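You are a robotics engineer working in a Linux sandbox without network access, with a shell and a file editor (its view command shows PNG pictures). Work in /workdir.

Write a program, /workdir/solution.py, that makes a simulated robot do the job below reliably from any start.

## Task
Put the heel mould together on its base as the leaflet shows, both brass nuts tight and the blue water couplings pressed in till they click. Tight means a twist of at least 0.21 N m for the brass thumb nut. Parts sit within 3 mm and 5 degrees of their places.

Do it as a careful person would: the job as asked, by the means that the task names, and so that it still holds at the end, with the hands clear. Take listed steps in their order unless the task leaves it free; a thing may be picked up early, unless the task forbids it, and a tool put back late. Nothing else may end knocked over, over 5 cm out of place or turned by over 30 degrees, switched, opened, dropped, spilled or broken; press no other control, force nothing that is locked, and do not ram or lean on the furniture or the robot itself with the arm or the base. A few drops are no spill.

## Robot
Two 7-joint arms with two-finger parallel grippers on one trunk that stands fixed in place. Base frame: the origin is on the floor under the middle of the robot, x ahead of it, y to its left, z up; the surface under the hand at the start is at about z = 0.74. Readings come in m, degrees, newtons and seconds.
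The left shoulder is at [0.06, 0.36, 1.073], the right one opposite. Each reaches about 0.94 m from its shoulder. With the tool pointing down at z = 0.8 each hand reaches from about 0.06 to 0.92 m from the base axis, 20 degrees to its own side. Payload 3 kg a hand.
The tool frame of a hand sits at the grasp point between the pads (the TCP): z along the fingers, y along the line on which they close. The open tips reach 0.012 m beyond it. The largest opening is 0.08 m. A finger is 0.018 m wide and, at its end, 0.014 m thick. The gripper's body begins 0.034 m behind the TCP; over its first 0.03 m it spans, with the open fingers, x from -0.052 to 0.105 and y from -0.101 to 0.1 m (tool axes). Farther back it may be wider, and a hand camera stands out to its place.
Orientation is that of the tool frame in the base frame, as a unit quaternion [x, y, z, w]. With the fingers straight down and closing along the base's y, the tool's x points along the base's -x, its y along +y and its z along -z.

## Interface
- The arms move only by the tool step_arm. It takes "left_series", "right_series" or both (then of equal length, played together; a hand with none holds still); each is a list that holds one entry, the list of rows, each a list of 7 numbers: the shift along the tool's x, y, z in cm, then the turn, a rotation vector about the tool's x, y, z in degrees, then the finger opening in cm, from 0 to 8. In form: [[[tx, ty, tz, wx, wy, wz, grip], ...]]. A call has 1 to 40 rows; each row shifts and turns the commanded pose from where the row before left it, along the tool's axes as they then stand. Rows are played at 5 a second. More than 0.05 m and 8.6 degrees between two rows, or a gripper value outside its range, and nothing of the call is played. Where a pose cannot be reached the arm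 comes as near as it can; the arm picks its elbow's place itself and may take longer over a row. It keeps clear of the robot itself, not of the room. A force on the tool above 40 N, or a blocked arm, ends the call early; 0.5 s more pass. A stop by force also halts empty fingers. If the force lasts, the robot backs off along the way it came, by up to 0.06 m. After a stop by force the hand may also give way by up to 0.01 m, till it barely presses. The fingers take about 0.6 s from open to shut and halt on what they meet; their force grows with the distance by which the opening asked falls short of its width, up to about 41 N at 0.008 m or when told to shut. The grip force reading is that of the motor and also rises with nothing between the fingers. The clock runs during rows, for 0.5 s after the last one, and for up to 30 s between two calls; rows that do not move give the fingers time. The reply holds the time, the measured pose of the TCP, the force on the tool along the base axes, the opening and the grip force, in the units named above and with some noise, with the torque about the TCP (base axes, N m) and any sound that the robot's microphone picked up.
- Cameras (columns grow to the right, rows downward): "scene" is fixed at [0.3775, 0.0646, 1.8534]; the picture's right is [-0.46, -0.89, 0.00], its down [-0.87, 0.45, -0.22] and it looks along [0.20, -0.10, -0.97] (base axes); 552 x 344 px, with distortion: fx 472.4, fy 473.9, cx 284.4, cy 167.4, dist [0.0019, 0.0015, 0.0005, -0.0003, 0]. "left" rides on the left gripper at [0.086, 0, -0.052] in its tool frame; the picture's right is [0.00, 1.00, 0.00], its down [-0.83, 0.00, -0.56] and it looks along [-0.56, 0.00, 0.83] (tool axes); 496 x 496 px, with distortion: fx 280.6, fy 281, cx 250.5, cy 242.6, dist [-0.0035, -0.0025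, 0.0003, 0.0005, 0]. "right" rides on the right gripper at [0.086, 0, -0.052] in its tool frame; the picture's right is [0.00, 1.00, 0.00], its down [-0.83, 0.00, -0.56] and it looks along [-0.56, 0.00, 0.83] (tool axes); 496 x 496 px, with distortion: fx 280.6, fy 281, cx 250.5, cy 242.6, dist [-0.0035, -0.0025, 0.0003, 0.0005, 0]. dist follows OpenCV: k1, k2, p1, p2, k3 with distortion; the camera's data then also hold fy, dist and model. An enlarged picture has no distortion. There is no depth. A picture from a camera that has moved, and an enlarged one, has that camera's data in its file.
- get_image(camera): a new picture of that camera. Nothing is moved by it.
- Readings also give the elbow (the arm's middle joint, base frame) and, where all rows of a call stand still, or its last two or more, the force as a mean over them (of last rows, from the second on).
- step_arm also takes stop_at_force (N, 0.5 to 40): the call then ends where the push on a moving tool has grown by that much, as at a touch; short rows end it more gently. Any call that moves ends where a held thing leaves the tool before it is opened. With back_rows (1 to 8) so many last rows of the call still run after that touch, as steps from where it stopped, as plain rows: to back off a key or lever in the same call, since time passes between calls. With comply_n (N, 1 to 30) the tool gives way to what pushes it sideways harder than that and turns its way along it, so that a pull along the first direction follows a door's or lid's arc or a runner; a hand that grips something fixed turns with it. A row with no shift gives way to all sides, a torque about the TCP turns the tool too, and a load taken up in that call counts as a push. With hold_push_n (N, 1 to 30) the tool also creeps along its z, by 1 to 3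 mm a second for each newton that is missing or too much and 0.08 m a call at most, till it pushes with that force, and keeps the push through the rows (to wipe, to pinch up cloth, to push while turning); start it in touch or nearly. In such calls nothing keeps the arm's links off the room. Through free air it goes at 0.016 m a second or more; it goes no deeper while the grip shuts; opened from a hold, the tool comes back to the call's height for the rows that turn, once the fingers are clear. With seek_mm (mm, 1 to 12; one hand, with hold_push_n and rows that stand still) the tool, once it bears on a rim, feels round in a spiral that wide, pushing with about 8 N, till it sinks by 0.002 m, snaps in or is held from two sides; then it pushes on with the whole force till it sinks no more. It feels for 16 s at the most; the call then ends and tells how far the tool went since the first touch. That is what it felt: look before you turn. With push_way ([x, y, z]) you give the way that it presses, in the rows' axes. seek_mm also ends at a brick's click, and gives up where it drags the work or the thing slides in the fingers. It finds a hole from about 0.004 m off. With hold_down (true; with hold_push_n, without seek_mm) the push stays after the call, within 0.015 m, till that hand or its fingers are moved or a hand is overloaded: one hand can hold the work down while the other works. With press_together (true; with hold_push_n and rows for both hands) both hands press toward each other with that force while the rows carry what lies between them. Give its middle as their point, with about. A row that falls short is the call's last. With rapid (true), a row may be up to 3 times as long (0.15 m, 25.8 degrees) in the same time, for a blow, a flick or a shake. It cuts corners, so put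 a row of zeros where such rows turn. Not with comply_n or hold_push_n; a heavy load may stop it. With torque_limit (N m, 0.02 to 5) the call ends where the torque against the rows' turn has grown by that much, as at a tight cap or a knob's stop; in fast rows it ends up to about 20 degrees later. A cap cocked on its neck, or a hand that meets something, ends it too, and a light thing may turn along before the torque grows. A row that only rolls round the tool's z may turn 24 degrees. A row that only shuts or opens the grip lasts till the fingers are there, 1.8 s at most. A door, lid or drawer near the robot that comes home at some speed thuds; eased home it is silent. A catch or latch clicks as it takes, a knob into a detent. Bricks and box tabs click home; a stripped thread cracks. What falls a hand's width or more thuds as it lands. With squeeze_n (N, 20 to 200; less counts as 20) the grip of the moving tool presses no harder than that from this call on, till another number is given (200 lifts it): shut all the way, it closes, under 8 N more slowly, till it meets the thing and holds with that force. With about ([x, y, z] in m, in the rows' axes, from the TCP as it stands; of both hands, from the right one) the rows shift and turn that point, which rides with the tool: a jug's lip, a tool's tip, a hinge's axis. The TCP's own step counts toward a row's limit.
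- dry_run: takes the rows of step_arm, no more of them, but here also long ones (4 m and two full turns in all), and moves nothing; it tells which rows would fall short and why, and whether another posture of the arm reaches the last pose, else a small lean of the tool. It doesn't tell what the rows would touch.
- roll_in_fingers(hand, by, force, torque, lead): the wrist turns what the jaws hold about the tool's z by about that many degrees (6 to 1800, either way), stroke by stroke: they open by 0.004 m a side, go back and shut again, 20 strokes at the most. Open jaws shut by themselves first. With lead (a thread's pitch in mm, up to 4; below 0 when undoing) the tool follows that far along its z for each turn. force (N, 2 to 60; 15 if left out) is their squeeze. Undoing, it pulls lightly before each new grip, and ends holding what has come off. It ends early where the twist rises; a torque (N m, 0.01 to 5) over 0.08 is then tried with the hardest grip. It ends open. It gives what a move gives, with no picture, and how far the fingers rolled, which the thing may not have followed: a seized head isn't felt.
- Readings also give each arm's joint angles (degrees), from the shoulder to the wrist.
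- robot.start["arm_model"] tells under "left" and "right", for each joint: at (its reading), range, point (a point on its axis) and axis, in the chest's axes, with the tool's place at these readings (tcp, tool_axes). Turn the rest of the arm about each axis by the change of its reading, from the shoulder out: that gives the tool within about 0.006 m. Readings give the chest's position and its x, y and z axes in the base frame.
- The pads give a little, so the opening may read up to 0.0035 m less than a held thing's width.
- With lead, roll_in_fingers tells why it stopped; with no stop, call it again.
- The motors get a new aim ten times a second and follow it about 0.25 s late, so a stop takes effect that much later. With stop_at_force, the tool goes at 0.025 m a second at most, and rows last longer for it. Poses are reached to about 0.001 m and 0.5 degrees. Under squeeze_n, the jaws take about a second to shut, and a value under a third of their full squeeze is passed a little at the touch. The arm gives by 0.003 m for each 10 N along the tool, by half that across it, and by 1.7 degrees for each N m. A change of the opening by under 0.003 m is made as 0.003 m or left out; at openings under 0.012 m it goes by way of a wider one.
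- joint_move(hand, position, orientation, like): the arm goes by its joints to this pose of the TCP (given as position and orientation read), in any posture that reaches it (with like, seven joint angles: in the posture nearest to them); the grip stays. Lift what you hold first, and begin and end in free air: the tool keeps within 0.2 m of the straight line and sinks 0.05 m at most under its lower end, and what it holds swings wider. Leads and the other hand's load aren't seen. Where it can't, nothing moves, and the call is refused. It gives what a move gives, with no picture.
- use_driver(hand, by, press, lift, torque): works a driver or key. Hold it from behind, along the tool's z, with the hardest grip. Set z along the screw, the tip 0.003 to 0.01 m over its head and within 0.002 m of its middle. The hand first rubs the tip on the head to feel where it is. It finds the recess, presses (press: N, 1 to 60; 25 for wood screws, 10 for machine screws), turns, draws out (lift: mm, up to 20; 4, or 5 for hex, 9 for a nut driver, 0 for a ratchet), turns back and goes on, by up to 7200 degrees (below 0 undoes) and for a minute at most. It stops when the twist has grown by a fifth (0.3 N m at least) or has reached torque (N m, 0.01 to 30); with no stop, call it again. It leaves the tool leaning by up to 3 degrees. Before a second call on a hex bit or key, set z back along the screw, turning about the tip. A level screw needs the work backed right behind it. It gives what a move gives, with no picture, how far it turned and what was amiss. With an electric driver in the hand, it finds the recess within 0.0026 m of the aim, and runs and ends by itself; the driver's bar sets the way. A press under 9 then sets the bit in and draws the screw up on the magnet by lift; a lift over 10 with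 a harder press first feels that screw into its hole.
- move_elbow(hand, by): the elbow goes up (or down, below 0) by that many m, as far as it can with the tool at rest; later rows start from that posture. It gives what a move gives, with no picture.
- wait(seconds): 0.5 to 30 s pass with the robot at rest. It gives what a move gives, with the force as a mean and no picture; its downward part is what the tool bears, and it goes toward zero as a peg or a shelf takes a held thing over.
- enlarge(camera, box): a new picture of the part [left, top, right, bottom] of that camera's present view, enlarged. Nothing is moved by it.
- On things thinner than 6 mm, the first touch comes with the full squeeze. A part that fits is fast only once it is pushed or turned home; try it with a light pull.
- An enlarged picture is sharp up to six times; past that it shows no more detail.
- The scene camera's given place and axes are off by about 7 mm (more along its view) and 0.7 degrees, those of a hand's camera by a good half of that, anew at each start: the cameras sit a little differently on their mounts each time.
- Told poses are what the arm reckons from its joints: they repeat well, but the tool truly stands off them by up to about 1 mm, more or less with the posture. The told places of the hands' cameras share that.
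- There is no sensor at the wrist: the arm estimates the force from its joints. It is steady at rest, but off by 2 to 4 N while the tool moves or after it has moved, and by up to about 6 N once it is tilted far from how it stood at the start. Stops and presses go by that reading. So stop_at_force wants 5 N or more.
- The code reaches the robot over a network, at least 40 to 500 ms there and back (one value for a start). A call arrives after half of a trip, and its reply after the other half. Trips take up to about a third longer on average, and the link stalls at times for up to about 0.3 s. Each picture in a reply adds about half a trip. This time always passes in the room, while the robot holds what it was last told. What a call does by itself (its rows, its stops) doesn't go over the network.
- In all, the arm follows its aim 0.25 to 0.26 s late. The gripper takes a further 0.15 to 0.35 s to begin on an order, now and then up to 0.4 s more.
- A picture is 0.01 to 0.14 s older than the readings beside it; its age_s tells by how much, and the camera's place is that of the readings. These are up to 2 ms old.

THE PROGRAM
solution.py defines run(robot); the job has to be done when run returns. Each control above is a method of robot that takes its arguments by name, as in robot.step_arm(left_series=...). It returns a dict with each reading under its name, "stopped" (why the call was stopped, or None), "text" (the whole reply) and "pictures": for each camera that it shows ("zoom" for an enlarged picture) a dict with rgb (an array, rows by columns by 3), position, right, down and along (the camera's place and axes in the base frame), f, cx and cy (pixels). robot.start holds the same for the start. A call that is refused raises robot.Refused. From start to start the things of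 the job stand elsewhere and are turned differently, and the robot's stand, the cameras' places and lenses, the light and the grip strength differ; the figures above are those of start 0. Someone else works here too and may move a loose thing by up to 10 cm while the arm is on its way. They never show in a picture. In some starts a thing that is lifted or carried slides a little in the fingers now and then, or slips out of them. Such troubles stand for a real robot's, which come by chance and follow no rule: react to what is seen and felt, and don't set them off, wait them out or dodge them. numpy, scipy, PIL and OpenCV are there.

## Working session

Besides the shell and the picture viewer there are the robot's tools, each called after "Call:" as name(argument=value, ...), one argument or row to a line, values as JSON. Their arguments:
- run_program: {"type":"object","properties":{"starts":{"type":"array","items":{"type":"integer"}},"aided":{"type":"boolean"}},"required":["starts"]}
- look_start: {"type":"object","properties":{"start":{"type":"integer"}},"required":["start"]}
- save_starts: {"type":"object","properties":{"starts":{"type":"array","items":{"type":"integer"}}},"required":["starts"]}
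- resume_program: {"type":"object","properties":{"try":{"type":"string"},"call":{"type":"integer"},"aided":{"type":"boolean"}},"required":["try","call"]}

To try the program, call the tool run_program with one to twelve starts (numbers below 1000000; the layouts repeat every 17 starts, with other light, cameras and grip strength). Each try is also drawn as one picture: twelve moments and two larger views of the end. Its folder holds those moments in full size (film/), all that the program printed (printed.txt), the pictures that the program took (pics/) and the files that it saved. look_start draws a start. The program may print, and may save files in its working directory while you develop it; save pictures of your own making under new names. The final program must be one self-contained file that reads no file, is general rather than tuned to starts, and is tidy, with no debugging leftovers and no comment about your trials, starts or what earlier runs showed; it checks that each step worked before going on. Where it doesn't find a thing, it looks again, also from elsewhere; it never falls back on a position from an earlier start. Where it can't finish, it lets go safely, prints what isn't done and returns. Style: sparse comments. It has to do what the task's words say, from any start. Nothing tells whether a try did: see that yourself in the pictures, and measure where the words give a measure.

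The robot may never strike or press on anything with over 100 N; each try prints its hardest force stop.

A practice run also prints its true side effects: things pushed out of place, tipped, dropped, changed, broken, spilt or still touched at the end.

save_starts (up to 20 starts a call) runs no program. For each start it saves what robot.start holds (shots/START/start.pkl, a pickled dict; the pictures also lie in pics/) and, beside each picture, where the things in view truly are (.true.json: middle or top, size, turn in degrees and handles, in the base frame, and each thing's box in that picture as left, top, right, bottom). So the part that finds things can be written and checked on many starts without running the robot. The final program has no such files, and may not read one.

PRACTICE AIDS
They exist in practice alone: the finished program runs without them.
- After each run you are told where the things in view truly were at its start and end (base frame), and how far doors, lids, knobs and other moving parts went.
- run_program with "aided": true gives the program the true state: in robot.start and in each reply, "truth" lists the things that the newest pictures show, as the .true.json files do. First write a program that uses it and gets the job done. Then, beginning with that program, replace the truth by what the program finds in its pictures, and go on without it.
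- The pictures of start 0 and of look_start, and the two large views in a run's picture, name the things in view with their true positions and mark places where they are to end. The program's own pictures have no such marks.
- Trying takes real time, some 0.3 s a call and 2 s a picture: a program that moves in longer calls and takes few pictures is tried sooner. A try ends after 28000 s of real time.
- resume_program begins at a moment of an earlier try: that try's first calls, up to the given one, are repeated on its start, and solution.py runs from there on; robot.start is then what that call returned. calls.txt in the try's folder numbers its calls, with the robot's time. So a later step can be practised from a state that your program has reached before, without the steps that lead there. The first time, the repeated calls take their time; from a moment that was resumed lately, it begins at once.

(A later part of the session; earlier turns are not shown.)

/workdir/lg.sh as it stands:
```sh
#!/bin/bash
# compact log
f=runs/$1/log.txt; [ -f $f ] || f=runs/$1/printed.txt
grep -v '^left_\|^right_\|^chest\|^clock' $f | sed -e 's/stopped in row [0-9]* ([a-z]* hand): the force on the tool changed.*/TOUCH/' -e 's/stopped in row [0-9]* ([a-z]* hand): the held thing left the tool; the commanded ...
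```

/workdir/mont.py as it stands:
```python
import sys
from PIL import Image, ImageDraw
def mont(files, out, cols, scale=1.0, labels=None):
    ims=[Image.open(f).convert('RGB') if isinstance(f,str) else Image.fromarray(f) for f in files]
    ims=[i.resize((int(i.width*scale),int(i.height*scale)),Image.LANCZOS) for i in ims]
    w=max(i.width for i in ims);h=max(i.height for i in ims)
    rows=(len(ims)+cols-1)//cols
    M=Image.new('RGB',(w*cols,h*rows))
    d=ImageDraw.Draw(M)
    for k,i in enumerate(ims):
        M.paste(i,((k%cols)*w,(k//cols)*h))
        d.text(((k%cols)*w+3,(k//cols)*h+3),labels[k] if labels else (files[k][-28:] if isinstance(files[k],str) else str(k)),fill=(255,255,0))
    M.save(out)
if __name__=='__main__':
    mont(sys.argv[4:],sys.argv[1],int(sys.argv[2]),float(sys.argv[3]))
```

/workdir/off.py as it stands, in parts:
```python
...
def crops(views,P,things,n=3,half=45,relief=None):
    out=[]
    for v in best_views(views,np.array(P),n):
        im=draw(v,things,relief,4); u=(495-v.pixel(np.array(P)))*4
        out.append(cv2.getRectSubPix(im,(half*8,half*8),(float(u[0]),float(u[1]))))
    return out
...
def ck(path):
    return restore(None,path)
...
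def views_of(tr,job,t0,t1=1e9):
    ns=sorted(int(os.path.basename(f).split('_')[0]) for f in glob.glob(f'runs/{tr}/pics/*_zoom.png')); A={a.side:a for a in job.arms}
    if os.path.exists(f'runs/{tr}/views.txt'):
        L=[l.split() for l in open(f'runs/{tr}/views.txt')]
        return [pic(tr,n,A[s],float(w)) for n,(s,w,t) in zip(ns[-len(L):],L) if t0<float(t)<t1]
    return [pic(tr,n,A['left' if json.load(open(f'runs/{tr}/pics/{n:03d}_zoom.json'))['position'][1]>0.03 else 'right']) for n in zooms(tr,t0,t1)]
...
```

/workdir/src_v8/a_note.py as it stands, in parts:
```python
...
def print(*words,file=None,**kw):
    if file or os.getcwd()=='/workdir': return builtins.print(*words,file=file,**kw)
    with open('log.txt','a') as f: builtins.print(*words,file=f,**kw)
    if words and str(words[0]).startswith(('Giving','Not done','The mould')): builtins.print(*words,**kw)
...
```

```bash
cd /workdir && W=190 ./lg.sh 043_start87 | awk '/INJECT Retry water/{p=1} p' | grep -v "^ no " | head -42; W=190 ./lg.sh 043_start87 | tail -14
```

```text
INJECT Retry water coupling [0.708 0.036 0.91 ] 0.0 2029.1
Retrying: the water coupling slipped out
CK ck_2029.1.pkl real 2393
 unwind right True 26.17 [-68. -35. 41. 136. 23. 73. -20.]
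 socket water coupling [0.736 0.04 0.829] None None 0 0 -9
 socket water coupling [0.736 0.168 0.829] None None 0 0 -9
found water coupling [0.4756 0.1069 0.7486] 89 0.61 0.81 4.94 0.0 0
 verify water coupling [0.475 0.106 0.749] 0.77 0.96 8.38 1.47 0.42
CK ck_2145.9.pkl real 2473
== water coupling [0.475 0.106 0.749] to water coupling at +64 mm left 4.0 yaw 38 lean 35 z 16.3 > yaw -105 lean -55 z 116.7 clock 2145.9
 s095 confirm 0.88 0.96 9.82 0.67 0.41
 lower [-0.2 0. 0.7] [1.4 2.2 0.7] None 
 shut 15.7 17.0 29.3
 elbow left 30.51
 elbow now 6.97 [0.2 -0.2 0.1]
 s096 in hand 0.93 1 [0.2 0.4 -0.3] [-0. -0.1 0. ]
 s097 host 0.69 [-0.6 -0.1 0.2]
 lower [0.1 0.3 -0.3] [1.7 2.2 -4. ] None 
 lower [1.1 1.2 2.1] [1.3 3.2 3. ] None 
 HEARD heard: snap 2184.8
 push [-0.1 0.2 -5. ] [-4.2 5.2 25.2] [-0.78 0.17 0.01] None heard: snap
 eased [1. 1.3 1.1] [3.6 3. -0.5] None
 s098 seated [0.79 0.75 0.68] [0.5 -0. 1.2] True
CK ck_2193.4.pkl real 2527
== water coupling [0.681 0.249 0.749] to [0.439 0.014 0.749] left 17.74 yaw 145 lean 46 z 16.4 > yaw 10 lean 46 z 16.4 clock 2193.4
 elbow left 26.75
 elbow now 20.86 [-1.1 -1.3 -1.5]
 s099 confirm 0.89 0.97 10.34 1.05 0.16
 lower [0.5 0.9 0.4] [1.2 -1.7 -1.3] None 
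 shut 24.2 32.69 29.2
 s100 in hand 0.54 3 [-3.8 0.9 5.3] [-0. -25.9 -0. ]
Retrying: the water coupling has slid too far in the fingers
CK ck_2226.1.pkl real 2558
== water coupling [0.681 0.25 0.747] to [0.679 0.232 0.747] left 17.74 yaw 145 lean 46 z 16.4 > yaw 145 lean 46 z 15.2 clock 2226.1
 short left hand would fall short: row 10 (row 10: joint 2, 5 at its end (1 is at the shoulder); short by 0.026 m and 1.0 degrees; another posture of the arm reaches the last pose)
 short left hand would fall short: row 11 (row 11: joint 2, 5 at its end (1 is at the shoulder); short by 0.026 m and 1.0 degrees; another posture of the arm reaches the last pose)
 short left hand would fall short: row 9, 10, 11 (row 9: joint 2, 5 at its end (1 is at the shoulder); short by 0.011 m and 11.0 degrees; another posture of the arm reaches the last pose)
 short left hand would fall short: row 10, 11, 12 (row 10: joint 2, 5 at its end (1 is at the shoulder); short by 0.01 m and 11.0 degrees; another posture of the arm reaches the last pose)
 short left hand would fall short: row 10 (row 10: joint 2, 5 at its end (1 is at the shoulder); short by 0.023 m and 1.0 degrees; another posture of the arm reaches the last pose)
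 short left hand would fall short: row 11 (row 11: joint 2, 5 at its end (1 is at the shoulder); short by 0.023 m and 1.0 degrees; another posture of the arm reaches the last pose)
 short left hand would fall short: row 9, 10, 11 (row 9: joint 2, 5 at its end (1 is at the shoulder); short by 0.013 m and 8.0 degrees; another posture of the arm reaches the last pose)
 short left hand would fall short: row 10, 11, 12 (row 10: joint 2, 5 at its end (1 is at the shoulder); short by 0.012 m and 8.0 degrees; another posture of the arm reaches the last pose)
 short left hand would fall short: row 9, 10, 11 (row 9: joint 2, 5 at its end (1 is at the shoulder); short by 0.013 m and 8.0 degrees; another posture of the arm reaches the last pose)
 short left hand would fall short: row 10, 11, 12 (row 10: joint 2, 5 at its end (1 is at the shoulder); short by 0.012 m and 8.0 degrees; another posture of the arm reaches the last pose)
== water coupling [0.681 0.25 0.747] to [0.679 0.232 0.747] left 17.74 yaw 145 lean 46 z 16.4 > yaw 145 lean 46 z 15.2 clock 2232.0
 short left hand would fall short: row 10 (row 10: joint 2, 5 at its end (1 is at the shoulder); short by 0.023 m and 1.0 degrees; another posture of the arm reaches the last pose)
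 short left hand would fall short: row 11 (row 11: joint 2, 5 at its end (1 is at the shoulder); short by 0.023 m and 1.0 degrees; another posture of the arm reaches the last pose)
 short left hand would fall short: row 9, 10, 11 (row 9: joint 2, 5 at its end (1 is at the shoulder); short by 0.013 m and 8.0 degrees; another posture of the arm reaches the last pose)
 short left hand would fall short: row 10, 11, 12 (row 10: joint 2, 5 at its end (1 is at the shoulder); short by 0.012 m and 8.0 degrees; another posture of the arm reaches the last pose)
 short left hand would fall short: row 10 (row 10: joint 2, 5 at its end (1 is at the shoulder); short by 0.023 m and 1.0 degrees; another posture of the arm reaches the last pose)
 short left hand would fall short: row 11 (row 11: joint 2, 5 at its end (1 is at the shoulder); short by 0.023 m and 1.0 degrees; another posture of the arm reaches the last pose)
 short left hand would fall short: row 9, 10, 11 (row 9: joint 2, 5 at its end (1 is at the shoulder); short by 0.013 m and 8.0 degrees; another posture of the arm reaches the last pose)
 short left hand would fall short: row 10, 11, 12 (row 10: joint 2, 5 at its end (1 is at the shoulder); short by 0.012 m and 8.0 degrees; another posture of the arm reaches the last pose)
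 lower [0.2 0.3 -0.4] [1.4 -0.9 -1.3] None 
 HEARD heard: thud, thud 2358.3
Not done: water coupling at -64 mm
```

```bash
cd /workdir && W=150 ./lg.sh 043_start89 | awk '/INJECT Retry/{p=1} p' | grep -v "^ no \|elbow" | head -32; echo; W=150 ./lg.sh 043_start91 | awk '/INJECT Retry thumb/{p=1} p' | grep -v "^ no \|elbow" | head -22
```

```text
INJECT Retry core pin [0.684 0.088 0.836] 0.0 382.0
Retrying: the core pin slipped out
CK ck_382.0.pkl real 514
found core pin [0.6856 0.0895 0.7656] 92 0.51 0.98 3.47 0.0 1
 verify core pin [0.684 0.09 0.765] 0.73 0.97 6.1 1.55 8.05
CK ck_419.4.pkl real 552
Retrying: no grip is found on the core pin
CK ck_419.4.pkl real 556
found core pin [0.688 0.0797 0.7661] 85 0.56 0.98 3.95 0.0 1
 verify core pin [0.684 0.089 0.765] 0.8 0.96 6.71 10.44 177.27
CK ck_456.3.pkl real 589
Retrying: no grip is found on the core pin
CK ck_456.3.pkl real 593
 socket core pin [0.684 0.088 0.746] None None 0 0 -9
hunch core pin [0.571 0.093 0.8 ] 0.26
found core pin [0.6372 0.1151 0.7715] 90 0.55 0.97 3.55 0.0 1
 verify core pin [0.641 0.118 0.771] 0.41 0.91 2.58 5.23 0.41
 review thumb nut [0.58 0.57]
hunch core pin [0.617 0.11 0.79 ] 4.24
hunch core pin [0.622 0.132 0.752] -0.13
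found core pin [0.6377 0.0957 0.7766] 90 0.66 0.89 4.07 0.18 1
 verify core pin [0.642 0.1 0.776] 0.51 0.69 2.22 5.73 2.66
 review core pin [0.55 0.35]
CK ck_791.9.pkl real 998
== core pin [0.642 0.1 0.776] to [0.468 0.17 0.748] left 2.54 yaw 179 lean 0 z 46.8 > yaw -1 lean 0 z 19.1 clock 791.9
 s019 confirm 0.51 0.93 2.65 11.74 89.16
 s020 confirm again 0.37 0.81 1.28 7.55 2.2
Retrying: the core pin is not where it was
CK ck_804.7.pkl real 1009
 socket core pin [0.684 0.088 0.746] None None 0 0 -9
found core pin [0.677 0.0995 0.7809] 93 0.46 0.98 2.61 0.0 1
 verify core pin [0.678 0.102 0.78 ] 0.44 0.98 3.4 3.27 2.1

INJECT Retry thumb nut [0.686 0.133 0.918] 0.0 3014.3
Retrying: the thumb nut slipped out
CK ck_3014.3.pkl real 4296
found thumb nut [0.6538 0.1053 0.7709] 1 0.68 0.98 6.23 0.01 1
 verify thumb nut [0.654 0.106 0.771] 0.77 0.97 8.62 0.42 0.77
CK ck_3081.8.pkl real 4341
Retrying: no grip is found on the thumb nut
CK ck_3081.8.pkl real 4343
found thumb nut [0.6539 0.1055 0.7702] 1 0.64 0.99 6.59 0.08 1
found thumb nut [0.6536 0.1054 0.7705] 1 0.64 0.98 6.59 0.08 1
 verify thumb nut [0.654 0.106 0.77 ] 0.76 0.96 8.39 0.28 1.06
CK ck_3147.6.pkl real 4391
Retrying: no grip is found on the thumb nut
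CK ck_3147.6.pkl real 4393
 socket thumb nut [0.685 0.132 0.836] None None 0 0 -9
hunch thumb nut [0.658 0.114 0.772] -0.19
hunch thumb nut [0.652 0.074 0.784] -0.55
hunch thumb nut [0.634 0.15 0.752] -1.0
found thumb nut [0.6474 0.1598 0.8418] 91 0.77 0.85 4.0 0.0 2
 verify thumb nut [0.652 0.156 0.841] 0.17 0.14 -7.83 6.21 0.46
hunch thumb nut [0.626 0.062 0.752] 0.03
hunch thumb nut [0.636 0.11 0.752] -0.66
```

```bash
cd /workdir && cat > t30.py <<'EOF'
from off import *
ims=[]
for tr,c,t1,P in (('043_start89','382.0',470,(0.684,0.09,0.77)),('043_start91','3014.3',3110,(0.685,0.133,0.85))):
    job=ck(f'{tr}/ck_{c}.pkl'); V=views_of(tr,job,float(c)+.1,t1); print(len(V))
    row=crops(V,P,[],n=4,half=70); ims.append(np.hstack([cv2.resize(i,(380,380)) for i in (row+[row[0]*0]*4)[:4]]))
cv2.imwrite('v/a.png',np.vstack(ims)[...,::-1])
EOF
python3 t30.py
```

```text
16
10
```

View /workdir/v/a.png

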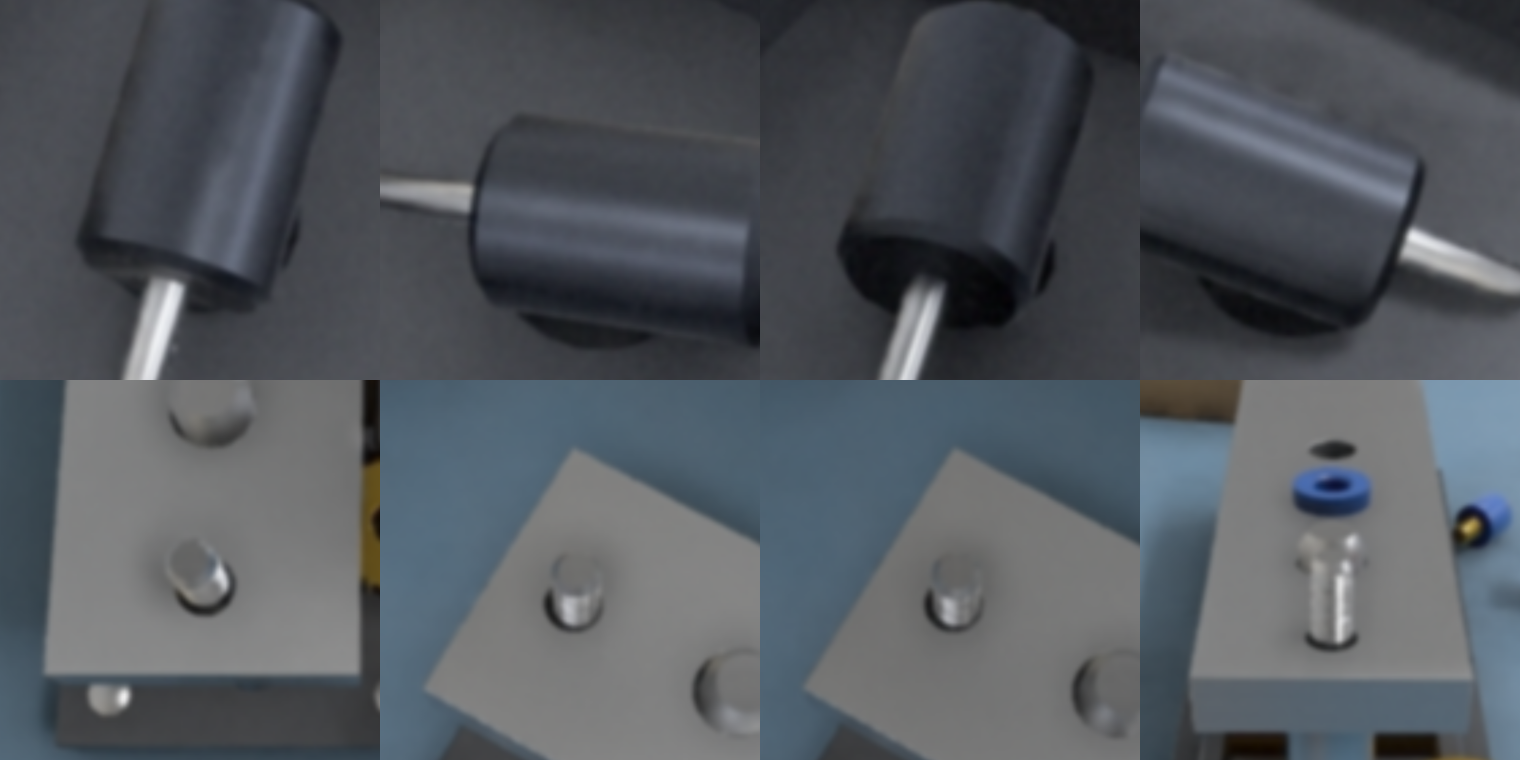

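```bash
cd /workdir && W=130 ./lg.sh 043_start91 | awk '/INJECT Retry cavity/{p=1} /INJECT Retry lock/{p=0} p' | grep -v "^ no \|elbow\|review" | awk '/^ lower/{n++; if(n<=3) print; next} {n=0; print}' | cut -c1-125 | head -64
```

```text
INJECT Retry cavity block [0.693 -0.047 0.91 ] 0.0 376.7
Retrying: the cavity block slipped out
CK ck_376.7.pkl real 497
 unwind right True 33.41 [38. -40. -48. 135. -29. 76. 25.]
found cavity block [0.6161 -0.2121 0.7857] 91 0.42 0.85 2.61 0.3 1
 verify cavity block [0.619 -0.216 0.786] 0.2 0.1 -9.68 4.93 1.48
 socket cavity block [0.685 -0.013 0.76 ] 11.36 2.11 0.5 0.79 0.4
hunch cavity block [0.811 -0.031 0.766] 2.26
hunch cavity block [0.72 -0.058 0.784] 0.28
hunch cavity block [0.688 -0.032 0.774] 0.59
hunch cavity block [0.81 -0.068 0.766] 1.22
hunch cavity block [0.808 -0.104 0.766] 0.17
CK ck_943.2.pkl real 1692
== cavity block [0.612 -0.278 0.766] to cavity block at -18 mm right 1.62 yaw -99 lean 15 z 45.4 > yaw 90 lean 15 z 65.4 cloc
 s017 confirm 0.89 0.99 14.31 0.54 0.38
 lower [-0.2 0.2 -0.1] [-0.7 -2.5 0.2] None 
 shut 54.1 54.0 32.2
 s018 in hand 0.94 1 [0.1 -1.4 -0.5] [-0.1 0.2 0.1]
 s019 host 0.6 [1.3 0.8 -0.1]
 lower [-1.6 5.8 3.4] [0.7 -0.2 -1.4] TOUCH
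 s020 in hand 0.91 1 [-0.3 0.1 -0.3] [-0.3 -0.3 0. ]
 s021 host 0.61 [1.2 0.7 -0.1]
 lower [-2.4 6. 9. ] [0.6 0.6 -1.9] TOUCH
 s022 in hand 0.92 1 [-0.3 -0.2 -0.2] [0.2 -0.6 -0. ]
 s023 host 0.64 [1.2 0.8 -0. ]
 lower [-1.6 5.5 8.3] [-1.5 -0.4 -1.8] TOUCH
Retrying: the cavity block at -18 mm does not go in
CK ck_1011.1.pkl real 1777
== cavity block [0.611 -0.278 0.766] to [0.554 0.026 0.74 ] right 1.26 yaw -99 lean 15 z 44.5 > yaw -9 lean 16 z 44.4 clock 1
 s024 in hand 0.75 3 [-1.7 1.5 -0.7] [0.2 -1.6 0. ]
 lower [0.9 -0.7 0.5] [-2. -2.4 2.9] None 
 s025 confirm 0.73 0.99 11.25 1.24 0.12
CK ck_1039.0.pkl real 1813
== cavity block [0.555 0.025 0.766] to cavity block at -18 mm left 0.28 yaw 171 lean 0 z 48.6 > yaw -90 lean -0 z 68.6 clock 
 s026 confirm 0.94 0.99 14.9 2.41 0.09
 lower [-0.1 0.6 -0.5] [-2.1 -0.4 1.1] None 
 shut 53.8 54.0 31.3
 s027 in hand 0.92 1 [0. -0.1 -2. ] [-0. -0.1 -0.1]
 s028 host 0.66 [-0.9 -0.9 0.3]
 lower [0.8 5.1 11.2] [-1.3 1.1 -0.7] TOUCH
 s029 in hand 0.91 1 [1.1 0.1 0.3] [-0.1 0.8 0. ]
 s030 host 0.72 [-1.1 -0.5 0.2]
 lower [-3.7 -6.3 -3.2] [-2.3 1.8 -1.5] TOUCH
 lower [-1.1 -4.5 24. ] [-1.5 0.1 -1.7] TOUCH
 lower [-0.4 -5.1 22.7] [-0.9 0.1 0.4] TOUCH
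 s031 in hand 0.83 3 [4.3 -0.1 0.7] [0. 12. -0.]
 s032 host 0.77 [-1. -0.6 0.4]
 lower [-0.6 1.3 0.7] [-2. 1.4 1.4] None 
 lower [0.4 -0.6 0.5] [1.6 0.3 3.1] None 
 s033 seated [0.88 0.73 0.79] [-0.5 -0.7 1. ] True
CK ck_1153.3.pkl real 1965
== cavity block [0.525 -0.078 0.767] to cavity block at -47 mm right 0.52 yaw 99 lean 0 z 48.6 > yaw 90 lean 0 z 68.6 clock 1
 s034 confirm 0.91 0.99 14.38 0.74 0.27
 lower [0.9 -0.2 -0.1] [-0.8 0.1 -1.3] None 
 shut 53.8 54.0 32.0
 s035 in hand 0.93 1 [-0.5 -1.4 -1.5] [0.1 0.4 -0.1]
 s036 host 0.65 [1.4 0.4 0.1]
 lower [1.1 0.2 49.3] [0.4 -0.5 -0.2] TOUCH
 s037 in hand 0.93 1 [0. 0. 0.4] [0.3 -0.2 -0. ]
 s038 host 0.66 [1.3 0.6 -0. ]
 lower [-0.2 0.5 48.7] [-1. -1.1 -0.5] TOUCH
 s039 in hand 0.94 1 [0.1 -0.2 -0.2] [0.2 -0.1 -0. ]
 s040 host 0.65 [1.3 0.7 -0.1]
 lower [1.9 1.9 48.8] [-1.8 -2. -1.1] TOUCH
```

```bash
cd /workdir && W=130 ./lg.sh 043_start91 | awk '/ck_1153.3/{p=1} /INJECT Retry lock/{p=0} p' | grep "^==\|found\|verify\|Retry\|socket\|seated" | cut -c1-125 | head -24; cat > t30.py <<'EOF'
from off import *
tr='043_start91'; job=ck(f'{tr}/ck_376.7.pkl'); V=views_of(tr,job,377,520); print(len(V))
row=crops(V,(0.685,-0.04,0.79),[],n=4,half=120); cv2.imwrite('v/a.png',np.hstack([cv2.resize(i,(380,380)) for i in (row+[row[0]*0]*4)[:4]])[...,::-1])
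EOF
python3 t30.py
```

```text
== cavity block [0.525 -0.078 0.767] to cavity block at -47 mm right 0.52 yaw 99 lean 0 z 48.6 > yaw 90 lean 0 z 68.6 clock 1
Retrying: the cavity block at -47 mm does not go in
== cavity block [0.526 -0.078 0.766] to [0.554 0.022 0.74 ] right 1.36 yaw 98 lean -0 z 46.9 > yaw 83 lean -0 z 47.3 clock 12
== cavity block [0.553 0.022 0.766] to cavity block at -47 mm left 0.49 yaw -97 lean 0 z 48.6 > yaw -90 lean 0 z 68.6 clock 1
Retrying: the cavity block at -47 mm does not go in
== cavity block [0.552 0.02 0.766] to [0.554 0.022 0.74 ] left 1.13 yaw -97 lean 0 z 48.4 > yaw -52 lean 0 z 48.3 clock 1286.
== cavity block [0.554 0.022 0.766] to cavity block at -47 mm left 0.99 yaw -52 lean 0 z 27.6 > yaw -90 lean -0 z 47.6 clock 
Retrying: the cavity block at -47 mm does not go in
== cavity block [0.554 0.022 0.766] to [0.554 0.022 0.74 ] left 2.65 yaw -51 lean 0 z 26.8 > yaw -6 lean 0 z 26.6 clock 1354.
== cavity block [0.553 0.022 0.766] to cavity block at +47 mm left 0.2 yaw 174 lean 0 z 48.6 > yaw -90 lean 0 z 68.6 clock 13
 s064 seated [0.83 0.78 0.73] [-0.9 -0.8 1.1] True
 socket cavity block [0.685 -0.042 0.76 ] 0.78 -0.46 0.45 0.89 0.45
found cavity block [0.8129 0.2151 0.7946] 91 0.47 0.97 3.2 0.13 1
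 verify cavity block [0.83 0.211 0.816] 0.37 0.51 -2.86 27.14 115.18
 socket cavity block [0.685 -0.042 0.76 ] 0.71 0.35 0.33 0.92 0.33
found cavity block [0.6829 -0.0552 0.7933] 14 0.62 0.95 7.64 0.55 2
 verify cavity block [0.684 -0.055 0.794] 0.64 0.99 9.56 1.07 2.57
== cavity block [0.684 -0.055 0.794] to cavity block at -47 mm right 4.6 yaw 72 lean 0 z 83.0 > yaw -90 lean 15 z 75.6 clock 
 s068 seated [0.9 0.85 0.81] [1. -0.2 0.9] True
== locking block [0.74 -0.004 0.762] to locking block at -69 mm right 2.08 yaw 175 lean 0 z 38.2 > yaw 90 lean 0 z 58.2 clock
 s072 seated [0.89 0.83 0.84] [1.3 0.4 0.8] True
== locking block [0.483 0.132 0.761] to locking block at +69 mm left 2.42 yaw -65 lean 0 z 38.2 > yaw -90 lean 0 z 58.2 clock
8
```

View /workdir/v/a.png

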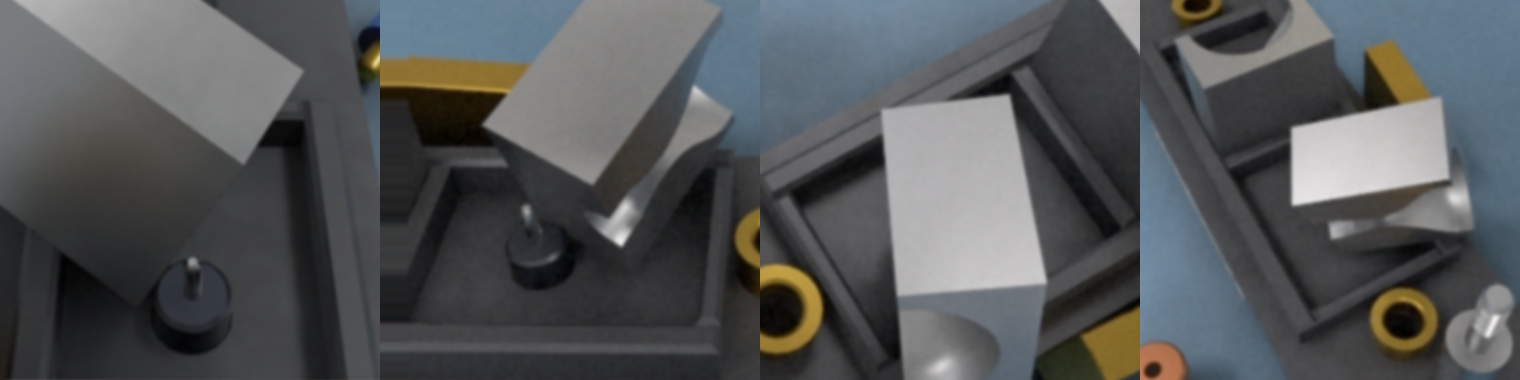

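```bash
cd /workdir && ls && wc -l src/*
```

```text
S17
all.sh
build.sh
dev.py
e1.py
e10.py
e11.py
e12.py
e2.py
e3.py
e30.py
e4.py
e5.py
e6.py
e7.py
e8.py
e9.py
ed.py
final.py
g1.py
k1.py
k2.py
k3.py
k4.py
lg.sh
lib0.py
m1.py
m2.pkl
m2.py
m3.py
m4.py
m5.py
m6.py
meas.py
mk.sh
mont.py
mv.sh
off.py
ortho.py
p1.py
p2.py
p3.py
p4.py
par.sh
pics
res.sh
rot.py
runs
shots
sim.py
sim2.py
sm.sh
solution.py
src
src_v5
src_v6
src_v7
src_v8
start0
t1.py
t10.py
t11.py
t12.py
t13.py
t14.py
t2.py
t3.py
t30.py
t31.py
t32.py
t4.py
t5.py
t6.py
t7.py
t8.py
t9.py
tmp.pkl
v
   236 src/a_geom.py
    48 src/a_note.py
   117 src/b_parts.py
   192 src/c_arm.py
   274 src/d_sight.py
   421 src/e_bench.py
   328 src/f_plan.py
   437 src/g_work.py
   246 src/h_job.py
  2299 total
```

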